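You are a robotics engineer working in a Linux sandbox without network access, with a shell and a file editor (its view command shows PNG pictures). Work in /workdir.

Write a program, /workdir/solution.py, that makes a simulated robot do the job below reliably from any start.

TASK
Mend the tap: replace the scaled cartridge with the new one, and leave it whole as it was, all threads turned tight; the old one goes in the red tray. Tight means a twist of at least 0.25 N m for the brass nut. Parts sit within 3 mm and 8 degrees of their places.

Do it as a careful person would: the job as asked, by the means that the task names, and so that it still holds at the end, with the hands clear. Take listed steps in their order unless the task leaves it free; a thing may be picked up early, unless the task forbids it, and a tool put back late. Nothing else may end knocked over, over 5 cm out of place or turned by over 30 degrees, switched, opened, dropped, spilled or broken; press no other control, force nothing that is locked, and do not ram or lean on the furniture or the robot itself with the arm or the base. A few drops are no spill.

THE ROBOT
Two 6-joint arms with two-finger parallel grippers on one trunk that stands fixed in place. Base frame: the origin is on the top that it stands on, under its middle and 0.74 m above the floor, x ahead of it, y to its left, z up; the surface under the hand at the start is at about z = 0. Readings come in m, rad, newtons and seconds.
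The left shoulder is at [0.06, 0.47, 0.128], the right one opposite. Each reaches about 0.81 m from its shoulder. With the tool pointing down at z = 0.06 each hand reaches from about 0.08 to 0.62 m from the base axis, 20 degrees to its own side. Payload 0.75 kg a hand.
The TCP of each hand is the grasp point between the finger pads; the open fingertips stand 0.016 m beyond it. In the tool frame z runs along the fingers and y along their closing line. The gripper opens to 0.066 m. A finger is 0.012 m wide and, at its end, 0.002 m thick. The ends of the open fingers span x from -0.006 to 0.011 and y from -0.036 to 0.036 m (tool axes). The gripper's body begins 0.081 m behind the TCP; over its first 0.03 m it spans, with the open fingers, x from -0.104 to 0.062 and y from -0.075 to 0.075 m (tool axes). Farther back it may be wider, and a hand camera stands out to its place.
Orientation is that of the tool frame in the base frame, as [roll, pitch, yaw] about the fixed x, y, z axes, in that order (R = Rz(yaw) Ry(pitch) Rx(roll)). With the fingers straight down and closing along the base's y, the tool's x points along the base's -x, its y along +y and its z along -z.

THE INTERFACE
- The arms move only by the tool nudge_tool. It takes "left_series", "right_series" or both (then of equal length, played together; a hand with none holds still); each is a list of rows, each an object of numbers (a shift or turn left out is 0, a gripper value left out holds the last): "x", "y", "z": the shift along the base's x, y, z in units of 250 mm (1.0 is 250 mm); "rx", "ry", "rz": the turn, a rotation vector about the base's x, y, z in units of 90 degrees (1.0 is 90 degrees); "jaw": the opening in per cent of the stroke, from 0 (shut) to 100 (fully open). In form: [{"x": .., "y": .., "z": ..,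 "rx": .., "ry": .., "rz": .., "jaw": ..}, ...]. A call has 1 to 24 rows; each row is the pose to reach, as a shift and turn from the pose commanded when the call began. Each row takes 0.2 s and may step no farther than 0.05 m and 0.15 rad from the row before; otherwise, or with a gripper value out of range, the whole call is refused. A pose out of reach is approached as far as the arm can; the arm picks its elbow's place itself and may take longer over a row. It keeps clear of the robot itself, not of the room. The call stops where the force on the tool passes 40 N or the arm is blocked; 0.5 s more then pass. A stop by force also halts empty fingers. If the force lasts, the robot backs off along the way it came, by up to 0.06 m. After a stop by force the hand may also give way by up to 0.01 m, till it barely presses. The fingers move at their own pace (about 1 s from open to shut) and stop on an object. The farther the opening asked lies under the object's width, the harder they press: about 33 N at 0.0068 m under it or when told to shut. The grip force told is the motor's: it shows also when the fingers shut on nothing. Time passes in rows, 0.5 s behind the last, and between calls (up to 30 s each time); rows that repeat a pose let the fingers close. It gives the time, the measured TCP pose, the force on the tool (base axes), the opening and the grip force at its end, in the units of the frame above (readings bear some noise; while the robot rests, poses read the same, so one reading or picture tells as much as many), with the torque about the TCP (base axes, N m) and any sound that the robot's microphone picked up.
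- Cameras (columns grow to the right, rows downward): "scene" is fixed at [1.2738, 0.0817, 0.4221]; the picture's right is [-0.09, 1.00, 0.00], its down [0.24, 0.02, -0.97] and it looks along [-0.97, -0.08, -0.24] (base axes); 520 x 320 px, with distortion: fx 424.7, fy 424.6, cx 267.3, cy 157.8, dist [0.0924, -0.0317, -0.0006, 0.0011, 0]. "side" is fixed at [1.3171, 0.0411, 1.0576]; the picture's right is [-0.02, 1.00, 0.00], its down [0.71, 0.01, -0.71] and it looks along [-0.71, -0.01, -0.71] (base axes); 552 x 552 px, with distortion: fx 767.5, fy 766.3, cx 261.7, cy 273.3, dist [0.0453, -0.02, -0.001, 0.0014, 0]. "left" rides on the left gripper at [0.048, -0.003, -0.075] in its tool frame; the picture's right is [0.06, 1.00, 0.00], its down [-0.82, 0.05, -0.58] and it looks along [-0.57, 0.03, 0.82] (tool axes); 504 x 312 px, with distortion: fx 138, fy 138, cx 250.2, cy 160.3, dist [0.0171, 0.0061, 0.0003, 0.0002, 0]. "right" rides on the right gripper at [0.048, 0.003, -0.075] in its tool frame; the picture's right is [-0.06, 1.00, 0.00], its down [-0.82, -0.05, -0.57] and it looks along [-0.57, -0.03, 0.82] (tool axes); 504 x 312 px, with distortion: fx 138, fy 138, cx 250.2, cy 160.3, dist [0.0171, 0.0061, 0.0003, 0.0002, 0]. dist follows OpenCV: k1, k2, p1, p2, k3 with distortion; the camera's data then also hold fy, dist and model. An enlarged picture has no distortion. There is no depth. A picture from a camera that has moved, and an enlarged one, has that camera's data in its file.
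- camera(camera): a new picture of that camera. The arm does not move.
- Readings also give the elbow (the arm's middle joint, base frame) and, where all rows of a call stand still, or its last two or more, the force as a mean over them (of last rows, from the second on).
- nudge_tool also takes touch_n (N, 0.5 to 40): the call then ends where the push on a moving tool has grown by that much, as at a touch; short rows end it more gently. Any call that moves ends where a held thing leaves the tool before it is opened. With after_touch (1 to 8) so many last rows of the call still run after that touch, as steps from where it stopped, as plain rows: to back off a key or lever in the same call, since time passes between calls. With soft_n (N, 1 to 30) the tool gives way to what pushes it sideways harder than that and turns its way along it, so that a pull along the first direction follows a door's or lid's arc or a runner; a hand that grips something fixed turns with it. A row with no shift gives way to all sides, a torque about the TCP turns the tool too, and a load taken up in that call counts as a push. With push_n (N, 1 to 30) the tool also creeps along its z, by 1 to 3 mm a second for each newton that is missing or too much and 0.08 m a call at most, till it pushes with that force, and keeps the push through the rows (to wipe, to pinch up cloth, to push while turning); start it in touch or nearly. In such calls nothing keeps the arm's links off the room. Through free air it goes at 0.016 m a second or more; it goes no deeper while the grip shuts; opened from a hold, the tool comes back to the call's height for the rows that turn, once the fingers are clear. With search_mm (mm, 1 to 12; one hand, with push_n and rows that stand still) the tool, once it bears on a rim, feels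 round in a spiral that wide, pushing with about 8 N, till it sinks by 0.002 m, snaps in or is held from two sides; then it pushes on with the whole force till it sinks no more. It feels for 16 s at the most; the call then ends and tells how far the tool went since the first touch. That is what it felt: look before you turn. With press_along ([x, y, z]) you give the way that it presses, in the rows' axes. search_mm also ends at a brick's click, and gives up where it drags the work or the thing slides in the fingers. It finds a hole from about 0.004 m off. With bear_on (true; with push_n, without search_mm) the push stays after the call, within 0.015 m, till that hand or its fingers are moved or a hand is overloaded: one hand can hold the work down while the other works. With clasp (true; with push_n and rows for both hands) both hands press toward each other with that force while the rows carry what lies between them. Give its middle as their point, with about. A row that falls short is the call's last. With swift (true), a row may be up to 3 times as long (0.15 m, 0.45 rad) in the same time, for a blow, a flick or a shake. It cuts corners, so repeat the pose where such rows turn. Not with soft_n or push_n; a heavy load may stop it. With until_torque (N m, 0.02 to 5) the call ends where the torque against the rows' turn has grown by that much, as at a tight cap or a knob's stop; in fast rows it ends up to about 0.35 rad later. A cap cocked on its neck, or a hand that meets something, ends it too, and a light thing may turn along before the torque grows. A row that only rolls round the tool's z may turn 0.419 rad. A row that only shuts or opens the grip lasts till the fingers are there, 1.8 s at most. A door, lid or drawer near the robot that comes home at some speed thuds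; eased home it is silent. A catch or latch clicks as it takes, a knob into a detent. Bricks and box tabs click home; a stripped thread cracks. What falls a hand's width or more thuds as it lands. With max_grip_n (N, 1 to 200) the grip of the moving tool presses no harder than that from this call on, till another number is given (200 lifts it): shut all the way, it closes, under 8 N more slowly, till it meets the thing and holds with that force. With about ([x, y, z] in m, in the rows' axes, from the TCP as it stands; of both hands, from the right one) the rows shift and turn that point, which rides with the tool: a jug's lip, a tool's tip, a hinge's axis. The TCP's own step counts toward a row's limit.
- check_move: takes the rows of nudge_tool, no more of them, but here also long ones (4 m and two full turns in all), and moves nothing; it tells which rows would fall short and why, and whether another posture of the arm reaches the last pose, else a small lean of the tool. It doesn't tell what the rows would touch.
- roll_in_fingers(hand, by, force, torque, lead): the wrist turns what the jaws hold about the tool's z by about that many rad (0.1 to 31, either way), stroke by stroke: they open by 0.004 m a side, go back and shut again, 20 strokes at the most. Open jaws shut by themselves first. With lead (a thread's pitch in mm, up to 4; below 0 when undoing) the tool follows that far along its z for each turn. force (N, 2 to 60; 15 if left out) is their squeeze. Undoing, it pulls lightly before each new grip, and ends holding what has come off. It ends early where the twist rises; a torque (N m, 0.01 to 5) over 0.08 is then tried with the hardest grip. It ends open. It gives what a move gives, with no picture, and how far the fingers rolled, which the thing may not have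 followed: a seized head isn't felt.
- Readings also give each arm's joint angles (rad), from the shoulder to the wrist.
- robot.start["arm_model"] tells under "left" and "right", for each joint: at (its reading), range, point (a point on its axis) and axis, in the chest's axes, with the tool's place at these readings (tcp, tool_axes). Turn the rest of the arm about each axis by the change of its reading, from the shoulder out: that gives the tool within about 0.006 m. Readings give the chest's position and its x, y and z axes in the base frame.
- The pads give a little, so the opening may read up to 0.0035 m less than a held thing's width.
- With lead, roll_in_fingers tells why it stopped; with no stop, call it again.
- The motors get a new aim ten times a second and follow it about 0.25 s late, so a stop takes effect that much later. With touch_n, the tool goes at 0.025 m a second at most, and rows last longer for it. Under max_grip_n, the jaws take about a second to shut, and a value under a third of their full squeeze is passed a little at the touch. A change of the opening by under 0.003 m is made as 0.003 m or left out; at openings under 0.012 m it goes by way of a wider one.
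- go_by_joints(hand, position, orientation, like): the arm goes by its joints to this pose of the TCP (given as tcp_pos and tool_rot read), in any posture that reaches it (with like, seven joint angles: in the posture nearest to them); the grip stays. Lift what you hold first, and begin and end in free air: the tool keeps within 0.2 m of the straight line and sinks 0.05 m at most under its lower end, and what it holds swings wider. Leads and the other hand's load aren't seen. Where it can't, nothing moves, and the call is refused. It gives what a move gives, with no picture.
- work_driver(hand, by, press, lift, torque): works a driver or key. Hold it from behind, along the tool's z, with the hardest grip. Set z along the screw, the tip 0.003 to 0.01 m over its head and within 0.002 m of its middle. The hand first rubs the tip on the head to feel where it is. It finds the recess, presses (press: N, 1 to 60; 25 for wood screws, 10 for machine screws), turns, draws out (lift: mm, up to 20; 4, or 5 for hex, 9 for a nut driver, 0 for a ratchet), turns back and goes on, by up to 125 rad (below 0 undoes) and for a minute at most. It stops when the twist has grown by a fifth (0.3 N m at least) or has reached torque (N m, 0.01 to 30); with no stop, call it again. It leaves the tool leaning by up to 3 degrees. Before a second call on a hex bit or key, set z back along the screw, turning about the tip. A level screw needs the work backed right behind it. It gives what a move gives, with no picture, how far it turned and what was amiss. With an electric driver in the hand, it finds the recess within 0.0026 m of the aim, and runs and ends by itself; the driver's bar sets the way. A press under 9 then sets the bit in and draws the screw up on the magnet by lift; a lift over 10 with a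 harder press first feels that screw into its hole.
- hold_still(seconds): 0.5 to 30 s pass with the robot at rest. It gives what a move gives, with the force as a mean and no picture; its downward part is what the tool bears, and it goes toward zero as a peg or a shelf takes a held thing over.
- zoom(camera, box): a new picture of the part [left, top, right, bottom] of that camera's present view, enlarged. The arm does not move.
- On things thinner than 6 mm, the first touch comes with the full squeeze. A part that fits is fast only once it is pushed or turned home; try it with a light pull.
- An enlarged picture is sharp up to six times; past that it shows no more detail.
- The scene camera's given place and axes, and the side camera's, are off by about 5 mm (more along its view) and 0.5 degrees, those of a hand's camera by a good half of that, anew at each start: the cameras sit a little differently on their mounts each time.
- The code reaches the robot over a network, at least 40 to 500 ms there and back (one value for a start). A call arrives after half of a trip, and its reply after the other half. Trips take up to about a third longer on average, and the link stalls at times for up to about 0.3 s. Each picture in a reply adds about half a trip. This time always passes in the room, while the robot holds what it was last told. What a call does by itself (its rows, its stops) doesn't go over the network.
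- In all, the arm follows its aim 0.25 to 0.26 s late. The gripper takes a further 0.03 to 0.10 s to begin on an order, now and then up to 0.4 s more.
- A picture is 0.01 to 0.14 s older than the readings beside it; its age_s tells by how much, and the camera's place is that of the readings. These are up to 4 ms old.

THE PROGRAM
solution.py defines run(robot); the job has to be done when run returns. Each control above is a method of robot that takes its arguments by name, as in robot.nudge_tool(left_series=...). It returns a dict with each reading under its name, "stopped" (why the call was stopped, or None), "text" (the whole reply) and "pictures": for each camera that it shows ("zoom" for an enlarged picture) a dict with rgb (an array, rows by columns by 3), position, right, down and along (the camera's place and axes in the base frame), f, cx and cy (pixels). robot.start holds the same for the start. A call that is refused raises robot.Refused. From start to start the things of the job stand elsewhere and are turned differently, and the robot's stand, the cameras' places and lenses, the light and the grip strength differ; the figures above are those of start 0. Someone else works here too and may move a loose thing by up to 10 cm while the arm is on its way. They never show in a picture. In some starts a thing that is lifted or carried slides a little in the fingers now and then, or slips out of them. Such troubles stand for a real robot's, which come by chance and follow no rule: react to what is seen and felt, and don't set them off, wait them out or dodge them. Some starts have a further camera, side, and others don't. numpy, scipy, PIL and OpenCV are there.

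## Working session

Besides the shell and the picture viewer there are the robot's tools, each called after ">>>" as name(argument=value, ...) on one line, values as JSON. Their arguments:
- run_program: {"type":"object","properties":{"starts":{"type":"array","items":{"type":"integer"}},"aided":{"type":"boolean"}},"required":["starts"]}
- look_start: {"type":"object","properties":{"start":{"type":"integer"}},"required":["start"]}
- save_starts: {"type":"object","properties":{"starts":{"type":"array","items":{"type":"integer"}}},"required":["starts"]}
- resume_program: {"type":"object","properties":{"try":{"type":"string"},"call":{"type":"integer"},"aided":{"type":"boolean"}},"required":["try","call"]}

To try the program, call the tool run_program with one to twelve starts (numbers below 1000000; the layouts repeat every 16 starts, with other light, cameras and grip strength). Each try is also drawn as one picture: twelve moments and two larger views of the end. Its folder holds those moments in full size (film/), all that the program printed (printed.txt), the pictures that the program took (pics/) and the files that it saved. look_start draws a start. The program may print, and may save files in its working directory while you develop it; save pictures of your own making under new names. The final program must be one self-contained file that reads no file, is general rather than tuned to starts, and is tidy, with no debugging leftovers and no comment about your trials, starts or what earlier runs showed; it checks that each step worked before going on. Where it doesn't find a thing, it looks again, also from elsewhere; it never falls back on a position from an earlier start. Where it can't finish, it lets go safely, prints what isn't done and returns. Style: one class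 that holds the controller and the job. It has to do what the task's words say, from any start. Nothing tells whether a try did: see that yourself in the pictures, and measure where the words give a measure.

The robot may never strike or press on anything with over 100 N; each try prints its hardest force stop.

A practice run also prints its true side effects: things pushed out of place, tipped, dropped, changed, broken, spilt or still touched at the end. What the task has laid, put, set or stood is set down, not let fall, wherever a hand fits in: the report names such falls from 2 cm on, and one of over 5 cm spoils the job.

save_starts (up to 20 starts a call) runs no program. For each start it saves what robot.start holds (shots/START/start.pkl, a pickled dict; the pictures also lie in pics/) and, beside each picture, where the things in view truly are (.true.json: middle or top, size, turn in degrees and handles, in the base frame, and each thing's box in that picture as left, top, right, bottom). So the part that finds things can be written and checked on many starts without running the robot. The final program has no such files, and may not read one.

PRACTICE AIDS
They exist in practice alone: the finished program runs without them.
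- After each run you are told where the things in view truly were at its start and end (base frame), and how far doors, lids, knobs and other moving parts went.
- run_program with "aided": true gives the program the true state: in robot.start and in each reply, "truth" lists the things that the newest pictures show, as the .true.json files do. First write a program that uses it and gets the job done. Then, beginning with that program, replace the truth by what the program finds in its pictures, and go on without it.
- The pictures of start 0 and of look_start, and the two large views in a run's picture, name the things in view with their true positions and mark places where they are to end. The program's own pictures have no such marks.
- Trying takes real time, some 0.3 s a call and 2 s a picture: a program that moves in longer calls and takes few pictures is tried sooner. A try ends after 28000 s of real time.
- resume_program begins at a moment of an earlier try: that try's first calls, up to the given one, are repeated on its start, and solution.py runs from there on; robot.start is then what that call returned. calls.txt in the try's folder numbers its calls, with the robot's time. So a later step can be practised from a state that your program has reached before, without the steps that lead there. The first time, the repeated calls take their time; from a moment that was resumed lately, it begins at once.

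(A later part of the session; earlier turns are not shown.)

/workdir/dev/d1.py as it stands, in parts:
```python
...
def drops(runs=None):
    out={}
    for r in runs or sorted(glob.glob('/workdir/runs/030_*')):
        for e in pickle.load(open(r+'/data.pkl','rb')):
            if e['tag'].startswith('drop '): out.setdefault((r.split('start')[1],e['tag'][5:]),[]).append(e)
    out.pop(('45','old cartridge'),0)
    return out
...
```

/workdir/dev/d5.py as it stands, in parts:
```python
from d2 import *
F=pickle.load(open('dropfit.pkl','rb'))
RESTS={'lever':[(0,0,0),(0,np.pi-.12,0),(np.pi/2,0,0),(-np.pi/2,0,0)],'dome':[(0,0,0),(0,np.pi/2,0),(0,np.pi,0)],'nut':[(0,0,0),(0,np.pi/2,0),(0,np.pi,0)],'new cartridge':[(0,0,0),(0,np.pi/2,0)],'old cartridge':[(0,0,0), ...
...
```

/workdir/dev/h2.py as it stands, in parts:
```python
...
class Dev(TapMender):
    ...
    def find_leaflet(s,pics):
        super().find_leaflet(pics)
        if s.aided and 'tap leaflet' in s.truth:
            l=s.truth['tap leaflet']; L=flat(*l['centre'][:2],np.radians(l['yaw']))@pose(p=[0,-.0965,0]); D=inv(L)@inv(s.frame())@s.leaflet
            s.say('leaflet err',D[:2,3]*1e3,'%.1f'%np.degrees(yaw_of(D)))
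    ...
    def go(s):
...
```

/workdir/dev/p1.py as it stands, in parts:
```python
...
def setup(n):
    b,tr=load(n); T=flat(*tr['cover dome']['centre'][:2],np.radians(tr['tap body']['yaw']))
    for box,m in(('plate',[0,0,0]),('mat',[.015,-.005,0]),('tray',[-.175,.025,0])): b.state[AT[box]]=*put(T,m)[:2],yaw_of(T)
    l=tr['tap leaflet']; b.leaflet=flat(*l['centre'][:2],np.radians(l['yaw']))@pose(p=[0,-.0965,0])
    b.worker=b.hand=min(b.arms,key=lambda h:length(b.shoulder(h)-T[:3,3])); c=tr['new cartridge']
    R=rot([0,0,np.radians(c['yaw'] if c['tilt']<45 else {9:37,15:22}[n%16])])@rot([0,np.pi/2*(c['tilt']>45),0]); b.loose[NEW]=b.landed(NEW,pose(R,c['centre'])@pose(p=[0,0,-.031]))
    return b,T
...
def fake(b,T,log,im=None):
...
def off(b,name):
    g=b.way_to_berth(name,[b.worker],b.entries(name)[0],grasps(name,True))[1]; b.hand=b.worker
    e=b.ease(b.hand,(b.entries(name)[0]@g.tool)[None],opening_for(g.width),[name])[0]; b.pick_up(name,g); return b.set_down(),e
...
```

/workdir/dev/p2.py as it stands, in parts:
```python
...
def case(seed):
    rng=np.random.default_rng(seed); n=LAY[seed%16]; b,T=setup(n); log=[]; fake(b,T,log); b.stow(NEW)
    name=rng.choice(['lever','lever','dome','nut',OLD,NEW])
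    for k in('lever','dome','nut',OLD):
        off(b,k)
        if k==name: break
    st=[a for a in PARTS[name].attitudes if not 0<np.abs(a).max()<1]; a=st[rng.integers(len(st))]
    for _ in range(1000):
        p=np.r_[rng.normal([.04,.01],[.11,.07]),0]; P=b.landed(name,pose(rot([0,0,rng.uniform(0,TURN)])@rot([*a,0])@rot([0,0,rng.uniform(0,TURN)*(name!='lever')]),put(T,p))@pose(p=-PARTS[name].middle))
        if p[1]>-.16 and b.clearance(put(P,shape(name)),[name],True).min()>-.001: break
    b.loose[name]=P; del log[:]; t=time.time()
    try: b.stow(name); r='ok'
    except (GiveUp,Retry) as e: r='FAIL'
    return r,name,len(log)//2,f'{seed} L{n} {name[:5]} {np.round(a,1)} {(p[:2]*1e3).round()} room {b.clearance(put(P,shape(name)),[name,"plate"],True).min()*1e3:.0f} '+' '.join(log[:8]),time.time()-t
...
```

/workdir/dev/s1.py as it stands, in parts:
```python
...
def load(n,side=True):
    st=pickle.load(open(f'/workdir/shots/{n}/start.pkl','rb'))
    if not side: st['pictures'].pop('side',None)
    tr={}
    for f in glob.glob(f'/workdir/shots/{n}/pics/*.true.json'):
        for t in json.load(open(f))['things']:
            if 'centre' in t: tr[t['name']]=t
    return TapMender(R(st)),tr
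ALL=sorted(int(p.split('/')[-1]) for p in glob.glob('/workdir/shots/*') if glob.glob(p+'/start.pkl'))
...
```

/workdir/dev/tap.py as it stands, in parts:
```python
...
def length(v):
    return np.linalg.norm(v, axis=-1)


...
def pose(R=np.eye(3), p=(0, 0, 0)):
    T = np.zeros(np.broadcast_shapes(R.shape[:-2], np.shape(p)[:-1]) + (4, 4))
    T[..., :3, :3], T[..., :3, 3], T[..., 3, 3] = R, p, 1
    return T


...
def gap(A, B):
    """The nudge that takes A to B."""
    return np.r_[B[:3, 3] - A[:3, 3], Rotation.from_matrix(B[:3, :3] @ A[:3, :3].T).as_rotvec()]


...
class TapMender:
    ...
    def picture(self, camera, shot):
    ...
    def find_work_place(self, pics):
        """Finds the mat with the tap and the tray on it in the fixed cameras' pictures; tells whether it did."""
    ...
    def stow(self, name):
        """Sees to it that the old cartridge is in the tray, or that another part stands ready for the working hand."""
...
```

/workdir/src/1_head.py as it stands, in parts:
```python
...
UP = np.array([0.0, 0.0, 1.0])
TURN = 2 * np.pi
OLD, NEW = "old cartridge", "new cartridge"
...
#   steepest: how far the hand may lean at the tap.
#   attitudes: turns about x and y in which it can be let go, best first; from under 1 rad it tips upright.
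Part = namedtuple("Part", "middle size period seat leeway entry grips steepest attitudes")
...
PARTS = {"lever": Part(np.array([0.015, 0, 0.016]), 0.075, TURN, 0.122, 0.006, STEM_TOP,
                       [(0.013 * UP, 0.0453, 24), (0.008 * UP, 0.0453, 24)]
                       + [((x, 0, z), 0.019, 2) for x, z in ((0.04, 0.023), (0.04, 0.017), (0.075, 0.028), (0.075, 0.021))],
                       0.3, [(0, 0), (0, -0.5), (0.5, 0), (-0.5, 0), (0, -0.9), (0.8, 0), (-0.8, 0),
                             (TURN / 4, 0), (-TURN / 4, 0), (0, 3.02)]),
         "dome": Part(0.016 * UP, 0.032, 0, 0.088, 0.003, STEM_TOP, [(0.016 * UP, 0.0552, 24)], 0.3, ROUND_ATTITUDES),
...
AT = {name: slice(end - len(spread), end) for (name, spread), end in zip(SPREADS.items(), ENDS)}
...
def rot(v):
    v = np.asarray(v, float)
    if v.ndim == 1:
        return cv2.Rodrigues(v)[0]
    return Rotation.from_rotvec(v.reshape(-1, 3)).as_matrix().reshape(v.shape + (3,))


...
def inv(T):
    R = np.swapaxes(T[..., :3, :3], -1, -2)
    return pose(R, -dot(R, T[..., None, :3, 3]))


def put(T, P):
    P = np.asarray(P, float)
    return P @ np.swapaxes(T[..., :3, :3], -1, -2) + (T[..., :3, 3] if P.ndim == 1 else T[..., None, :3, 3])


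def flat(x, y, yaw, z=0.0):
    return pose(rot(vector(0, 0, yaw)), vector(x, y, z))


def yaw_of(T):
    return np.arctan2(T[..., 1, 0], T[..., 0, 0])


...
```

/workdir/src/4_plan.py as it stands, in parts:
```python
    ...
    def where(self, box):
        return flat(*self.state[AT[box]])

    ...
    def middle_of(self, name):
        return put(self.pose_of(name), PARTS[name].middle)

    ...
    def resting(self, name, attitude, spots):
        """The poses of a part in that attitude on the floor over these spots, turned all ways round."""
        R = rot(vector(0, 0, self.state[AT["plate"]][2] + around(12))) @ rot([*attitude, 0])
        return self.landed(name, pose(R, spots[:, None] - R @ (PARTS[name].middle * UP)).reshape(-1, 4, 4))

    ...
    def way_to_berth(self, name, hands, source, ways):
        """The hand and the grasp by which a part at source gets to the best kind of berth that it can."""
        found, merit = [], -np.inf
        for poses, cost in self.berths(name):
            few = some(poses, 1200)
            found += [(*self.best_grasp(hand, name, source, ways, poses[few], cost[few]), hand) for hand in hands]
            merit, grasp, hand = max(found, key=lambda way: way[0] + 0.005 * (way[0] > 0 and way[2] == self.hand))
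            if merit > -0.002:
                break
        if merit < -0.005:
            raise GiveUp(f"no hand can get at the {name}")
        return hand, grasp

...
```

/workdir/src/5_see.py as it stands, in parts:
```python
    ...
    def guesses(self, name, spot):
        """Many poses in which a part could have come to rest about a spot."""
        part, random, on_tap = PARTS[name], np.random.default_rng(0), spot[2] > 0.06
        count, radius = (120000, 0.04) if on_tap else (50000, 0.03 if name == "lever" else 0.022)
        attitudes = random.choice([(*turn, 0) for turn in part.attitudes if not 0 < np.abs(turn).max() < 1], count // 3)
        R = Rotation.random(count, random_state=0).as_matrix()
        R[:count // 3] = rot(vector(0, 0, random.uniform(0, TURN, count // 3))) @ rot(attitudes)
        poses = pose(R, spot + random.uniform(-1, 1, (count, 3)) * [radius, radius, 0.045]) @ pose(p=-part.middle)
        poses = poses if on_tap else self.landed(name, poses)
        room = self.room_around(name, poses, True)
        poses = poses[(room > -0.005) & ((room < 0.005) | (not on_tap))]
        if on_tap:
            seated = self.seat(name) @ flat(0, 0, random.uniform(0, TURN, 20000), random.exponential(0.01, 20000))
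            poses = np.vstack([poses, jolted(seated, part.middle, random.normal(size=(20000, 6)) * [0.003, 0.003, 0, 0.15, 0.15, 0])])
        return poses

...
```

```bash
cd /workdir && python3 - <<'EOF'
p='src/1_head.py'; s=open(p).read()
s=s.replace('(0.008 * UP, 0.0453, 24)','(0.005 * UP, 0.0453, 24)')
s=s.replace('''                             (TURN / 4, 0), (-TURN / 4, 0), (0, 3.02)]),''','''                             (TURN / 4, 0), (-TURN / 4, 0), (TURN / 4, -0.6), (-TURN / 4, -0.6), (0, 3.02)]),''')
s=s.replace("attitudes: turns about x and y in","attitudes: turns about x, then y, in")
s=s.replace('''def yaw_of(T):''','''def tilted(attitude):
    return Rotation.from_euler("xy", attitude).as_matrix()


def yaw_of(T):''')
open(p,'w').write(s)
p='src/4_plan.py'; s=open(p).read()
s=s.replace('rot([*attitude, 0])','tilted(attitude)')
open(p,'w').write(s)
p='src/5_see.py'; s=open(p).read()
s=s.replace('random.choice([(*turn, 0) for turn in part.attitudes if not 0 < np.abs(turn).max() < 1], count // 3)','random.choice([turns for turns in part.attitudes if not any(0 < abs(turn) < 1 for turn in turns)], count // 3)').replace('@ rot(attitudes)','@ tilted(attitudes)')
open(p,'w').write(s)
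EOF
./build.sh; cd dev; sed -i 's/if not 0<np.abs(a).max()<1\]/if not any(0<abs(x)<1 for x in a)]/' p2.py
cat > p3.py <<'EOF'
# offline: recovery planning from the recorded drops
from p1 import *
from d1 import drops
D=drops(); F=pickle.load(open('dropfit.pkl','rb'))
def case(key):
    run,name=key; e=D[key][-1]; b,T=setup({7:23}.get(int(run)%16,int(run)%16)); log=[]; fake(b,T,log); b.stow(NEW)
    for k in('lever','dome','nut',OLD):
        off(b,k)
        if k==name: break
    b.loose[name]=T@inv(flat(*e['state'][AT['plate']]))@F[key][0]; del log[:]; h=f"{run} {name[:5]} {(put(inv(T),b.middle_of(name))*1e3).round()} {deg(b.loose[name]):.0f}"
    try: b.stow(name); r='ok'
    except (GiveUp,Retry) as e: r='FAIL'
    return f'{r} {h} '+' '.join(log[:8])
from multiprocessing import Pool
print('\n'.join(Pool(2).map(case,sorted(F,key=lambda k:k[1]),1)))
EOF
export OMP_NUM_THREADS=1 OPENBLAS_NUM_THREADS=1; time python3 -W ignore p2.py 14 21 42 74 79 117 120 144 147 191 196 | cut -c1-150;  python3 -W ignore p3.py
```

```text
1718 ../dev/tap.py
[(('lev', 2), 8), (('lev', 3), 3)] 6.975826025009155
ok 14 L14 lever [0. 3.] [ -68. -100.] room 40 r45 0.60/0.1 >3.0 0.60 e16 l45 0.75/0.1 >1.6 0.83 e15 l45 0.22/0.0 >0.5 0.85 e15
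ok 21 L5 lever [0. 3.] [ 206. -115.] room 40 l45 0.87/0.1 >1.6 0.72 e15 r45 0.37/0.0 >0.5 0.70 e15
ok 42 L10 lever [0. 3.] [-54.  72.] room 36 r45 0.72/0.1 >1.6 0.86 e14 l45 0.37/0.0 >0.5 0.70 e16
ok 74 L10 lever [0. 3.] [150. -12.] room 6 l45 0.90/0.1 >1.6 0.68 e16 l45 0.22/0.0 >0.5 0.85 e15
ok 79 L15 lever [0. 3.] [  41. -117.] room 40 l45 0.32/0.0 >3.0 0.32 e18 l45 0.57/0.1 >1.6 1.00 e13 l45 0.37/0.0 >0.5 0.70 e16
ok 117 L5 lever [0. 3.] [140. -85.] room 37 r45 0.96/0.1 >1.6 0.68 e16 r19 1.02/0.8 >0.9 1.05 e14
ok 120 L8 lever [0. 3.] [142.  12.] room 8 l45 0.60/0.1 >1.6 0.98 e14 l45 0.22/0.0 >0.5 0.85 e12
ok 144 L0 lever [0. 3.] [108. -46.] room 4 l45 0.78/0.1 >1.6 0.86 e14 l45 0.37/0.0 >0.5 0.70 e16
ok 147 L3 lever [0. 3.] [86. 68.] room 33 l45 0.90/0.1 >1.6 0.68 e16 l45 0.37/0.0 >0.5 0.70 e16
ok 191 L15 lever [0. 3.] [-10.  86.] room 36 r45 0.46/0.1 >3.0 0.46 e13 r45 0.60/0.1 >1.6 0.98 e14 r45 0.22/0.0 >0.5 0.85 e15
ok 196 L4 lever [0. 3.] [107. 105.] room 31 r45 0.68/0.1 >1.6 0.99 e11 l19 1.06/0.8 >0.0 1.05 e14
ok 32 dome [191. 144.  16.] 179 l55 0.60/0.0 >1.6 0.98 e14 l55 0.67/0.0 >0.0 0.90 e14
FAIL 35 dome [ -4. 126.  29.] 90 
ok 37 dome [  49. -123.   21.] 156 r55 0.33/0.1 >1.6 0.83 e15 l55 0.82/0.0 >0.0 0.75 e14
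ok 38 dome [ 69. -84.  28.] 162 r55 1.05/0.0 >1.6 0.83 e15 l55 0.82/0.0 >0.0 0.75 e15
ok 42 dome [108. 176.  31.] 46 r55 0.53/0.3 >0.0 0.30 e18
ok 45 dome [115.  77.  24.] 1 
ok 32 lever [66. -1. 84.] 9 r45 0.15/0.0 >0.0 0.00 e20
ok 34 lever [ 15.   1. 138.] 1 r45 0.01/0.0 >0.0 0.00 e20
ok 35 lever [139.  86.  24.] 2 
ok 36 lever [ 15.  -1. 139.] 1 r45 0.01/0.0 >0.0 0.00 e19
ok 37 lever [-104.  -62.   23.] 1 
ok 38 lever [-40. -82.  28.] 90 r45 0.39/0.1 >0.5 0.70 e13
ok 42 lever [ 18. 118.  17.] 178 r45 0.78/0.0 >1.6 0.86 e14 l45 0.37/0.0 >0.5 0.70 e16
ok 45 lever [ 51.   4. 116.] 37 r45 0.35/0.0 >0.0 0.30 e18
ok 32 new c [227. -52.  35.] 1 
ok 42 new c [204. -51.  34.] 3 
ok 32 nut [130.  77.  19.] 1 
ok 35 nut [74. 50. 30.] 148 l49 0.44/0.2 >3.1 0.14 e19 l49 0.59/0.0 >1.6 0.98 e14 l49 0.67/0.0 >0.0 0.90 e14
ok 37 nut [  1.  -0. 109.] 9 r49 0.01/0.0 >0.0 0.15 e19
ok 38 nut [  0.   0. 108.] 0 r49 0.01/0.0 >0.0 0.00 e20
ok 42 nut [116.  69.  19.] 1 
ok 45 nut [194.  23.  19.] 179 l49 0.43/0.0 >1.6 1.13 e5 l49 0.67/0.0 >0.0 0.90 e12
ok 32 old c [-188.   19.   39.] 0 
ok 35 old c [-178.   24.   39.] 0 
ok 42 old c [-181.   31.   39.] 0 
real	0m33.629s
user	1m2.866s
sys	0m2.224s
```

```bash
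cd /workdir && sed -i 's/way\[0\] + 0.005 \* (way\[0\] > 0 and way\[2\] == self.hand)/way[0] + 0.02 * (way[0] > 0 and way[2] == self.worker)/' src/4_plan.py && ./build.sh && cd dev && cat > v1.py <<'EOF'
from p1 import *
from s1 import ALL
def case(a):
    n,side=a; b,tr=load(n,side); t=time.time(); pics=[b.picture(c,b.shots[c]) for c in b.shots if c not in b.arms]
    ok=b.find_work_place(pics); T=flat(*tr['cover dome']['centre'][:2],np.radians(tr['tap body']['yaw']))
    if not ok: return f'{n}{"s"*side} FAIL'
    b.find_leaflet(pics); l=tr['tap leaflet']; L=flat(*l['centre'][:2],np.radians(l['yaw']))@pose(p=[0,-.0965,0]); D=inv(L)@T@inv(b.where('plate'))@b.leaflet
    return f'{n}{"s"*side} {length(gap(T,b.where("plate"))[:2])*1e3:.0f} L{D[0,3]*1e3:.0f},{D[1,3]*1e3:.0f},{np.degrees(yaw_of(D)):.0f}'
from multiprocessing import Pool
print(' | '.join(Pool(2).map(case,[(n,s) for n in ALL for s in(False,True)],1)))
EOF
export OMP_NUM_THREADS=1 OPENBLAS_NUM_THREADS=1; time python3 v1.py
cat > /workdir/solution.py <<'EOF'
import sys; sys.path.insert(0,'/workdir/dev')
from h2 import *
def run(robot): Dev(robot).go()
EOF
```

```text
1718 ../dev/tap.py
0 6 L3,-0,2 | 0s 5 L-1,-1,0 | 1 12 L-1,2,1 | 1s 8 L-0,-0,1 | 2 6 L-1,8,-0 | 2s 5 L-4,2,0 | 3 6 L1,3,0 | 3s 4 L-1,0,1 | 4 13 L0,7,-6 | 4s 3 L2,0,0 | 5 7 L0,-0,-0 | 5s 1 L-2,1,-0 | 6 23 L0,8,-3 | 6s 9 L1,1,0 | 8 6 L-2,-5,2 | 8s 1 L-2,1,0 | 9 12 L-1,1,1 | 9s 7 L-3,-2,2 | 10 9 L7,4,5 | 10s 5 L8,4,6 | 11 1 L-0,4,-0 | 11s 5 L-4,1,-0 | 12 13 L3,-1,2 | 12s 6 L-1,-4,2 | 13 8 L3,2,2 | 13s 5 L-2,-0,-0 | 14 11 L0,-3,3 | 14s 4 L5,-1,5 | 15 3 L-5,10,-1 | 15s 4 L-4,2,-1 | 16 3 L7,7,0 | 16s 4 L0,4,-0 | 17 5 L-3,-5,2 | 17s 6 L-1,-5,2 | 20 12 L6,4,3 | 20s 5 L1,-3,3 | 21 7 L1,-0,-2 | 21s 7 L0,1,-1 | 22 13 L-1,4,-0 | 22s 9 L0,2,0 | 23 10 L1,1,1 | 23s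 10 L-0,0,1 | 25 6 L-0,-3,2 | 25s 6 L-0,-3,2 | 31 6 L0,-0,1 | 31s 1 L-1,2,0 | 37 5 L1,-1,0 | 37s 7 L-1,-1,-1 | 39 11 L3,8,-2 | 39s 5 L-3,2,0 | 41 10 L1,0,2 | 41s 4 L-2,2,0 | 55 6 L3,-2,3 | 55s 3 L0,-1,2
real	0m46.154s
user	1m28.917s
sys	0m0.846s
```

>>> run_program(starts=[1,8,9,10,11,12,15,23], aided=true)

```text
start 1: the program ran to its end; ended at 963 s after 506 calls; force stops 0; side effects: none; picture: runs/031_start1/film.png
truly, at the start (base frame, m): new cartridge middle [0.308, 0.102, 0.039], turned -44.0 degrees; cover dome middle [0.453, -0.092, 0.104], turned 135.0 degrees; tap lever middle [0.427, -0.066, 0.14], turned 135.0 degrees; red tray top [0.559, -0.233, 0.012], turned 135.0 degrees; tap leaflet middle [0.172, -0.22, 0.133], turned 129.0 degrees; tap body middle [0.433, -0.072, 0.054], turned 135.0 degrees; blue work mat middle [0.445, -0.078, 0.004], turned 135.0 degrees; red tray middle [0.559, -0.233, 0.018], turned 135.0 degrees
truly, at the end (base frame, m): new cartridge middle [0.453, -0.091, 0.105], turned -44.0 degrees; cover dome middle [0.454, -0.091, 0.104], turned 143.0 degrees; tap lever middle [0.427, -0.066, 0.14], turned 135.0 degrees; scaled cartridge middle [0.552, -0.24, 0.043], turned 105.0 degrees; red tray top [0.559, -0.233, 0.012], turned 135.0 degrees; tap leaflet middle [0.174, -0.217, 0.133], turned 129.0 degrees; charcoal towel middle [0.089, -0.709, 0.408], its own corners [[0.239, -0.838, 0.268], [-0.034, -0.573, 0.265], [-0.056, -0.581, 0.271], [0.202, -0.849, 0.265]], 9% lying open; yellow t-shirt middle [0.348, -0.652, 0.036], its own corners (two of the hem, then the upper outer ends) [[0.398, -0.581, 0.006], [0.357, -0.649, 0.005], [0.244, -0.616, 0.005], [0.441, -0.664, 0.005]],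 the middle of its top edge [0.265, -0.696, 0.006], 20% lying open; tap body middle [0.433, -0.072, 0.054], turned 135.0 degrees; washing tub middle [0.342, -0.645, 0.043], turned 135.0 degrees; red tray middle [0.559, -0.233, 0.018], turned 135.0 degrees
ight hand): the arm was blocked (upper arm on something outside); the c
[424 808s] TEXT nudge_tool ['the right upper arm leant on something, up to 43 N', 'hardest press of base, trunk or arm so far: 43 N']
[425 810s] TEXT nudge_tool ['the right upper arm leant on something, up to 28 N', 'hardest press of base, trunk or arm so far: 43 N']
[426 811s] TEXT nudge_tool ['the right upper arm leant on something, up to 18 N', 'hardest press of base, trunk or arm so far: 43 N']
[427 813s] TEXT nudge_tool ['the right upper arm leant on something, up to 14 N', 'hardest press of base, trunk or arm so far: 43 N']
the lever is to be taken another way
the lever slipped out of the fingers
The tap is mended.
[506 963s] end; cpu 55 s

start 8: the program ran to its end; ended at 871 s after 498 calls; force stops 0; side effects: none; picture: runs/031_start8/film.png
truly, at the start (base frame, m): new cartridge middle [0.344, 0.16, 0.039], turned 40.0 degrees; cover dome middle [0.453, -0.092, 0.104], turned 135.0 degrees; tap lever middle [0.427, -0.066, 0.14], turned 135.0 degrees; red tray top [0.559, -0.233, 0.012], turned 135.0 degrees; tap leaflet middle [0.214, -0.208, 0.133], turned 131.0 degrees; tap body middle [0.433, -0.072, 0.054], turned 135.0 degrees; blue work mat middle [0.445, -0.078, 0.004], turned 135.0 degrees; red tray middle [0.559, -0.233, 0.018], turned 135.0 degrees
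truly, at the end (base frame, m): new cartridge middle [0.456, -0.092, 0.105], turned -43.0 degrees; cover dome middle [0.456, -0.092, 0.104], turned 108.0 degrees; tap lever middle [0.43, -0.067, 0.14], turned 137.0 degrees; scaled cartridge middle [0.554, -0.238, 0.043], turned 105.0 degrees; red tray top [0.559, -0.233, 0.012], turned 135.0 degrees; tap leaflet middle [0.213, -0.209, 0.133], turned 131.0 degrees; charcoal towel middle [0.089, -0.709, 0.408], its own corners [[0.239, -0.838, 0.268], [-0.034, -0.573, 0.265], [-0.056, -0.581, 0.271], [0.202, -0.849, 0.265]], 9% lying open; yellow t-shirt middle [0.348, -0.652, 0.036], its own corners (two of the hem, then the upper outer ends) [[0.398, -0.581, 0.006], [0.357, -0.649, 0.005], [0.244, -0.616, 0.005], [0.441, -0.664, 0.005]], the middle of its top edge [0.265, -0.696, 0.006], 20% lying open; tap body middle [0.436, -0.073, 0.054], turned 137.0 degrees; washing tub middle [0.342, -0.645, 0.043], turned 135.0 degrees; red tray middle [0.559, -0.233, 0.018], turned 135.0 degrees
the new cartridge is to be taken another way
the dome slipped out of the fingers
the new cartridge isn't where it was
the new cartridge sits too high
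The tap is mended.
[498 871s] end; cpu 58 s

start 9: the program ran to its end; ended at 947 s after 562 calls; force stops 0; side effects: none; picture: runs/031_start9/film.png
truly, at the start (base frame, m): new cartridge middle [0.491, 0.108, 0.017], turned 127.0 degrees; cover dome middle [0.453, -0.092, 0.104], turned 135.0 degrees; tap lever middle [0.427, -0.066, 0.14], turned 135.0 degrees; red tray top [0.559, -0.233, 0.012], turned 135.0 degrees; tap leaflet middle [0.186, -0.24, 0.133], turned 130.0 degrees; tap body middle [0.433, -0.072, 0.054], turned 135.0 degrees; blue work mat middle [0.445, -0.078, 0.004], turned 135.0 degrees; red tray middle [0.559, -0.233, 0.018], turned 135.0 degrees
truly, at the end (base frame, m): new cartridge middle [0.454, -0.092, 0.105], turned 135.0 degrees; cover dome middle [0.454, -0.092, 0.104], turned 100.0 degrees; tap lever middle [0.272, -0.063, 0.018], turned -166.0 degrees; scaled cartridge middle [0.553, -0.242, 0.043], turned 105.0 degrees; red tray top [0.559, -0.233, 0.012], turned 135.0 degrees; tap leaflet middle [0.186, -0.24, 0.133], turned 130.0 degrees; yellow t-shirt middle [0.348, -0.652, 0.036], its own corners (two of the hem, then the upper outer ends) [[0.398, -0.581, 0.006], [0.357, -0.649, 0.005], [0.244, -0.616, 0.005], [0.441, -0.664, 0.005]], the middle of its top edge [0.265, -0.696, 0.006], 20% lying open; tap body middle [0.433, -0.072, 0.054], turned 135.0 degrees; washing tub middle [0.342, -0.645, 0.043], turned 135.0 degrees; red tray middle [0.559, -0.233, 0.018], turned 135.0 degrees
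the new cartridge is to be taken another way
the new cartridge slipped out of the fingers
the nut slipped out of the fingers
the lever is to be taken another way
the lever is to be taken another way
the lever has swung in the fingers
the lever is to be taken another way
the lever is to be taken another way
the lever has swung in the fingers
the lever is to be taken another way
the lever is to be taken another way
the lever isn't where it was
the lever has swung in the fingers
the lever is to be taken another way
the lever has swung in the fingers
Stopped: it went amiss too often. Not done: put the lever on, press the lever home, take the hands away.
[562 947s] end; cpu 75 s

start 10: the program ran to its end; ended at 825 s after 458 calls; force stops 0; side effects: none; picture: runs/031_start10/film.png
truly, at the start (base frame, m): new cartridge middle [0.331, 0.025, 0.039], turned -37.0 degrees; cover dome middle [0.453, -0.092, 0.104], turned 135.0 degrees; tap lever middle [0.427, -0.066, 0.14], turned 135.0 degrees; red tray top [0.559, -0.233, 0.012], turned 135.0 degrees; tap leaflet middle [0.206, -0.248, 0.133], turned 131.0 degrees; tap body middle [0.433, -0.072, 0.054], turned 135.0 degrees; blue work mat middle [0.445, -0.078, 0.004], turned 135.0 degrees; red tray middle [0.559, -0.233, 0.018], turned 135.0 degrees
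truly, at the end (base frame, m): new cartridge middle [0.455, -0.092, 0.105], turned -44.0 degrees; cover dome middle [0.454, -0.093, 0.104], turned 107.0 degrees; tap lever middle [0.429, -0.066, 0.14], turned 134.0 degrees; scaled cartridge middle [0.549, -0.229, 0.03], turned -105.0 degrees; red tray top [0.559, -0.234, 0.012], turned 135.0 degrees; tap leaflet middle [0.206, -0.248, 0.133], turned 131.0 degrees; charcoal towel middle [0.089, -0.709, 0.408], its own corners [[0.239, -0.838, 0.268], [-0.034, -0.573, 0.265], [-0.056, -0.581, 0.271], [0.202, -0.849, 0.265]], 9% lying open; yellow t-shirt middle [0.348, -0.652, 0.036], its own corners (two of the hem, then the upper outer ends) [[0.398, -0.581, 0.006], [0.357, -0.649, 0.005], [0.244, -0.616, 0.005], [0.441, -0.664, 0.005]], the middle of its top edge [0.265, -0.696, 0.006], 20% lying open; tap body middle [0.434, -0.073, 0.054], turned 136.0 degrees; washing tub middle [0.342, -0.645, 0.043], turned 135.0 degrees; red tray middle [0.559, -0.234, 0.018], turned 135.0 degrees
the nut slipped out of the fingers
the old cartridge slipped out of the fingers
the lever is to be taken another way
The tap is mended.
[458 825s] end; cpu 59 s

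start 11: the program ran to its end; ended at 718 s after 432 calls; force stops 0; side effects: none; picture: runs/031_start11/film.png
truly, at the start (base frame, m): new cartridge middle [0.448, 0.07, 0.039], turned 86.0 degrees; cover dome middle [0.453, -0.092, 0.104], turned 135.0 degrees; tap lever middle [0.427, -0.066, 0.14], turned 135.0 degrees; red tray top [0.559, -0.233, 0.012], turned 135.0 degrees; tap leaflet middle [0.189, -0.217, 0.133], turned 136.0 degrees; tap body middle [0.433, -0.072, 0.054], turned 135.0 degrees; blue work mat middle [0.445, -0.078, 0.004], turned 135.0 degrees; red tray middle [0.559, -0.233, 0.018], turned 135.0 degrees
truly, at the end (base frame, m): new cartridge middle [0.453, -0.092, 0.105], turned -45.0 degrees; cover dome middle [0.453, -0.092, 0.104], turned 105.0 degrees; tap lever middle [0.427, -0.067, 0.14], turned 136.0 degrees; scaled cartridge middle [0.553, -0.238, 0.043], turned 105.0 degrees; red tray top [0.559, -0.233, 0.012], turned 135.0 degrees; tap leaflet middle [0.189, -0.217, 0.133], turned 136.0 degrees; charcoal towel middle [0.089, -0.709, 0.408], its own corners [[0.239, -0.838, 0.268], [-0.033, -0.573, 0.265], [-0.055, -0.581, 0.271], [0.202, -0.849, 0.265]], 9% lying open; yellow t-shirt middle [0.348, -0.652, 0.036], its own corners (two of the hem, then the upper outer ends) [[0.398, -0.581, 0.006], [0.357, -0.649, 0.005], [0.244, -0.616, 0.005], [0.441, -0.664, 0.005]], the middle of its top edge [0.265, -0.696, 0.006], 20% lying open; washing tub middle [0.342, -0.645, 0.043], turned 135.0 degrees; tap body middle [0.433, -0.072, 0.054], turned 135.0 degrees; red tray middle [0.559, -0.233, 0.018], turned 135.0 degrees
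the new cartridge is to be taken another way
the new cartridge isn't where it was
the new cartridge sits too high
The tap is mended.
[432 718s] end; cpu 46 s

start 12: the program ran to its end; ended at 796 s after 444 calls; force stops 0; side effects: none; picture: runs/031_start12/film.png
truly, at the start (base frame, m): new cartridge middle [0.331, 0.147, 0.039], turned 65.0 degrees; cover dome middle [0.453, -0.092, 0.104], turned 135.0 degrees; tap lever middle [0.427, -0.066, 0.14], turned 135.0 degrees; red tray top [0.559, -0.233, 0.012], turned 135.0 degrees; tap leaflet middle [0.196, -0.209, 0.133], turned 140.0 degrees; tap body middle [0.433, -0.072, 0.054], turned 135.0 degrees; blue work mat middle [0.445, -0.078, 0.004], turned 135.0 degrees; red tray middle [0.559, -0.233, 0.018], turned 135.0 degrees
truly, at the end (base frame, m): new cartridge middle [0.45, -0.095, 0.105], turned -45.0 degrees; cover dome middle [0.451, -0.095, 0.104], turned 141.0 degrees; tap lever middle [0.425, -0.069, 0.14], turned 135.0 degrees; scaled cartridge middle [0.554, -0.24, 0.043], turned 105.0 degrees; red tray top [0.559, -0.234, 0.012], turned 135.0 degrees; tap leaflet middle [0.196, -0.209, 0.133], turned 140.0 degrees; charcoal towel middle [0.089, -0.709, 0.408], its own corners [[0.239, -0.838, 0.268], [-0.034, -0.573, 0.265], [-0.055, -0.581, 0.271], [0.202, -0.849, 0.265]], 9% lying open; tap body middle [0.431, -0.075, 0.054], turned 135.0 degrees; yellow t-shirt middle [0.348, -0.652, 0.036], its own corners (two of the hem, then the upper outer ends) [[0.398, -0.581, 0.006], [0.357, -0.649, 0.005], [0.244, -0.616, 0.005], [0.441, -0.664, 0.005]], the middle of its top edge [0.265, -0.696, 0.006], 20% lying open; washing tub middle [0.342, -0.645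, 0.043], turned 135.0 degrees; red tray middle [0.559, -0.234, 0.018], turned 135.0 degrees
the new cartridge slipped out of the fingers
the new cartridge sits too high
the lever is to be taken another way
The tap is mended.
[444 796s] end; cpu 42 s

start 15: the program ran to its end; ended at 701 s after 430 calls; force stops 0; side effects: none; picture: runs/031_start15/film.png
truly, at the start (base frame, m): new cartridge middle [0.448, 0.154, 0.017], turned -68.0 degrees; cover dome middle [0.453, -0.092, 0.104], turned 135.0 degrees; tap lever middle [0.427, -0.066, 0.14], turned 135.0 degrees; red tray top [0.559, -0.233, 0.012], turned 135.0 degrees; tap leaflet middle [0.212, -0.2, 0.133], turned 131.0 degrees; tap body middle [0.433, -0.072, 0.054], turned 135.0 degrees; blue work mat middle [0.445, -0.078, 0.004], turned 135.0 degrees; red tray middle [0.559, -0.233, 0.018], turned 135.0 degrees
truly, at the end (base frame, m): new cartridge middle [0.452, -0.093, 0.105], turned 134.0 degrees; cover dome middle [0.453, -0.092, 0.104], turned 105.0 degrees; tap lever middle [0.427, -0.066, 0.14], turned 134.0 degrees; scaled cartridge middle [0.553, -0.239, 0.043], turned 105.0 degrees; red tray top [0.559, -0.233, 0.012], turned 135.0 degrees; tap leaflet middle [0.212, -0.2, 0.133], turned 131.0 degrees; charcoal towel middle [0.089, -0.709, 0.408], its own corners [[0.239, -0.837, 0.268], [-0.03, -0.57, 0.264], [-0.056, -0.58, 0.271], [0.202, -0.849, 0.265]], 9% lying open; yellow t-shirt middle [0.348, -0.652, 0.036], its own corners (two of the hem, then the upper outer ends) [[0.398, -0.581, 0.006], [0.357, -0.649, 0.005], [0.244, -0.616, 0.005], [0.441, -0.664, 0.005]], the middle of its top edge [0.265, -0.696, 0.006], 20% lying open; washing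 tub middle [0.342, -0.645, 0.043], turned 135.0 degrees; tap body middle [0.433, -0.072, 0.054], turned 135.0 degrees; red tray middle [0.559, -0.233, 0.018], turned 135.0 degrees
the new cartridge is to be taken another way
the lever is to be taken another way
The tap is mended.
[430 701s] end; cpu 34 s

start 23: the program ran to its end; ended at 1079 s after 614 calls; force stops 0; side effects: none; picture: runs/031_start23/film.png
truly, at the start (base frame, m): new cartridge middle [0.408, 0.084, 0.039], turned 116.0 degrees; cover dome middle [0.453, -0.092, 0.104], turned 135.0 degrees; tap lever middle [0.427, -0.066, 0.14], turned 135.0 degrees; red tray top [0.559, -0.233, 0.012], turned 135.0 degrees; tap leaflet middle [0.205, -0.2, 0.133], turned 135.0 degrees; tap body middle [0.433, -0.072, 0.054], turned 135.0 degrees; blue work mat middle [0.445, -0.078, 0.004], turned 135.0 degrees; red tray middle [0.559, -0.233, 0.018], turned 135.0 degrees
truly, at the end (base frame, m): new cartridge middle [0.453, -0.092, 0.105], turned -45.0 degrees; cover dome middle [0.453, -0.092, 0.104], turned -140.0 degrees; tap lever middle [0.427, -0.066, 0.14], turned 134.0 degrees; scaled cartridge middle [0.553, -0.239, 0.043], turned 105.0 degrees; red tray top [0.559, -0.233, 0.012], turned 135.0 degrees; tap leaflet middle [0.204, -0.201, 0.133], turned 135.0 degrees; charcoal towel middle [0.089, -0.709, 0.408], its own corners [[0.239, -0.838, 0.268], [-0.034, -0.573, 0.265], [-0.055, -0.582, 0.27], [0.202, -0.849, 0.265]], 9% lying open; tap body middle [0.433, -0.072, 0.054], turned 135.0 degrees; yellow t-shirt middle [0.348, -0.652, 0.036], its own corners (two of the hem, then the upper outer ends) [[0.398, -0.581, 0.006], [0.357, -0.649, 0.005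], [0.244, -0.616, 0.005], [0.441, -0.664, 0.005]], the middle of its top edge [0.265, -0.696, 0.006], 20% lying open; washing tub middle [0.342, -0.645, 0.043], turned 135.0 degrees; red tray middle [0.559, -0.233, 0.018], turned 135.0 degrees
the fingers didn't get the new cartridge
the new cartridge is to be taken another way
the fingers didn't get the new cartridge
the new cartridge isn't where it was
the lever slipped out of the fingers
the new cartridge sits too high
the dome slipped out of the fingers
The tap is mended.
[614 1078s] end; cpu 78 s
```

```bash
cd /workdir/runs; grep -n "take_off lever" -A12 031_start9/full.txt | cut -c1-170; echo ...; grep "put_on lever" -A42 031_start9/full.txt | cut -c1-150
```

```text
32:[94 190s] ===== take_off lever
33-[100 202s] seen lever 0.70 rise -0.9 tilt 0/0 err [-0.1 -0.1 -1.4] yaw 0
34-[107 212s] closed on lever r [ -0.6   0.1 140.9] tilt [ 6. -6.] hd -45 F [-0.5, 0.5, 0.8] Mz -0.01 w 0.0437
35-[108 214s] TEXT nudge_tool ['heard: pop']
36-[109 214s] hold lever 0.46 d [-11.1   6.8] -27.8 tilt 28/0 err [-1.   2.3  5.5] yaw 1
37-[114 226s] hold lever 0.43 d [-4.   4.2] -0.8 tilt 3/31 err [-10.9  -0.8   1.1]
38-[117 229s] hold lever 0.47 d [1.1 0. ] 2.7 tilt 3/31 err [-11.1  -2.   -0.8]
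39-[118 231s] let go lever tilt 0 r [239.1  56.8  37.1] tilt [ -4.4 -16.6] hd 88 F [-2.0, -4.9, -0.5] Mz 0.03 w 0.0437
40-[121 235s] ===== take_off dome
41-[126 249s] seen dome 0.60 rise -0.1 tilt 1/0 err [ 0.4  1.  -0.1]
42-[133 258s] closed on dome r [ -0.4   0.3 109.8] tilt [-0.2 -8.4] hd -90 F [1.0, 0.4, 0.0] Mz -0.02 w 0.0551
43-[136 263s] hold dome 0.47 d [-2. 10.] -11.0 tilt 11/1 err [-1.   0.4  6.1]
44-[139 270s] reg BAD [ 0.2 -0.8 -0.9] [(31, 46), (0, 31), (0, 5)]
...
[415 713s] ===== put_on lever
[419 722s] locate lever 0.62 [233  56  21] tilt 0/25 err [-0.9 11.9  4.7] yaw 4
the lever is to be taken another way; trying again
[422 726s] locate lever 0.60 [226  62  24] tilt 0/25 err [2.  2.7 7.7] yaw 7
the lever is to be taken another way; trying again
[425 728s] locate lever 0.65 [227  61  24] tilt 0/25 err [2.2 3.7 7.8] yaw 8
[428 730s] locate lever 0.58 [227  62  24] tilt 0/25 err [2.3 4.1 7.5] yaw 11
[432 737s] closed on lever r [237.   52.3  28.5] tilt [16.9 -2.2] hd -7 F [1.2, 1.4, -0.3] Mz 0.06 w 0.0456
[434 738s] hold lever 0.46 d [-7.9 -1.2] -2.5 tilt 2/24 err [-0.1  9.3  9.5] yaw 12
[439 752s] hold lever 0.49 d [-7.1  2.4] -26.5 tilt 26/28 err [  7.6 -11.4  -7.1] yaw 12
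the lever has swung in the fingers; trying again
[442 760s] reg BAD [ 0.  -0.4 -0.9] [(24, 49), (0, 18), (0, 0)]
[443 760s] hold lever 0.45 d [-7.2 -4. ] -32.5 tilt 32/29 err [ 12.6   0.4 -30. ] yaw 6
[447 771s] hold lever 0.36 d [0. 0.] 0.0 tilt 0/52 err [-10.1   5.8 -29.4]
[448 773s] let go lever tilt 0 r [137.2  77.8  28.8] tilt [ 33.6 -21.3] hd 147 F [-0.6, -0.3, 0.5] Mz -0.04 w 0.0448
[455 786s] locate lever 0.58 [159  61  24] tilt 0/0 err [-7.7  5.7 -0.4] yaw 13
the lever is to be taken another way; trying again
[458 789s] locate lever 0.75 [156  60  23] tilt 0/0 err [-1.   1.  -1.5] yaw 0
the lever is to be taken another way; trying again
[461 792s] locate lever 0.83 [156  61  22] tilt 0/0 err [-1.4  1.2 -2.7] yaw 1
[464 794s] locate lever 0.78 [156  61  21] tilt 0/0 err [-1.2  1.  -3.3] yaw -0
[469 802s] closed on lever r [157.1  76.3  25.6] tilt [-6. -6.] hd -135 F [-0.3, -0.5, -0.5] Mz 0.0 w 0.0437
[471 803s] hold lever 0.47 d [-13.2   4.4] -30.0 tilt 30/1 err [ 3.6 -2.2  6.3] yaw -5
[473 803s] hold lever 0.55 d [-0.3 -0.1] 0.7 tilt 29/1 err [ 4.9 -4.   6.6] yaw -6
the lever has swung in the fingers; trying again
[477 813s] hold lever 0.38 d [0. 0.] -0.0 tilt 0/32 err [-3.7 10.6  4.8]
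[478 816s] let go lever tilt 0 r [155.5  77.9  35.6] tilt [-19.9   3.2] hd -5 F [1.0, 0.0, 8.6] Mz 0.02 w 0.0437
[485 827s] locate lever 0.62 [154  83  21] tilt 0/26 err [11.6 -0.9  4. ] yaw 7
the lever is to be taken another way; trying again
[488 830s] locate lever 0.57 [160  89  22] tilt 0/26 err [ 2.9 -3.1  5.3] yaw 11
the lever is to be taken another way; trying again
[491 833s] locate lever 0.56 [160  90  22] tilt 0/26 err [ 2.3 -3.7  5.6] yaw 12
[494 835s] locate lever 0.52
the lever isn't where it was; trying again
[494 835s] search lever [160  90  22]
[510 863s] examine lever 0.80 spot [150  90  28] tilt 25/26 err [-2.  -1.3 -0.4] yaw 1
[513 874s] locate lever 0.83 [162  95  26] tilt 24/26 err [-1.1 -2.5  0.5] yaw 2
[516 876s] locate lever 0.83 [161  95  26] tilt 25/26 err [-0.5 -2.8  0.3] yaw 1
[520 883s] closed on lever r [150.5  87.4  36. ] tilt [-13.9 -10.4] hd -9 F [0.6, -0.4, 0.7] Mz 0.02 w 0.0445
[522 884s] hold lever 0.39 d [0. 0.] 0.0 tilt 24/26 err [-0.8 -2.   0.7] yaw -0
[526 892s] hold lever 0.48 d [-13.6  11.2] -27.2 tilt 27/2 err [-2.8  3.3  1.6] yaw 5
the lever has swung in the fingers; trying again
[530 901s] hold lever 0.37 d [0. 0.] -0.0 tilt 0/29 err [-4.8  0.3 -0.1] yaw -3
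```

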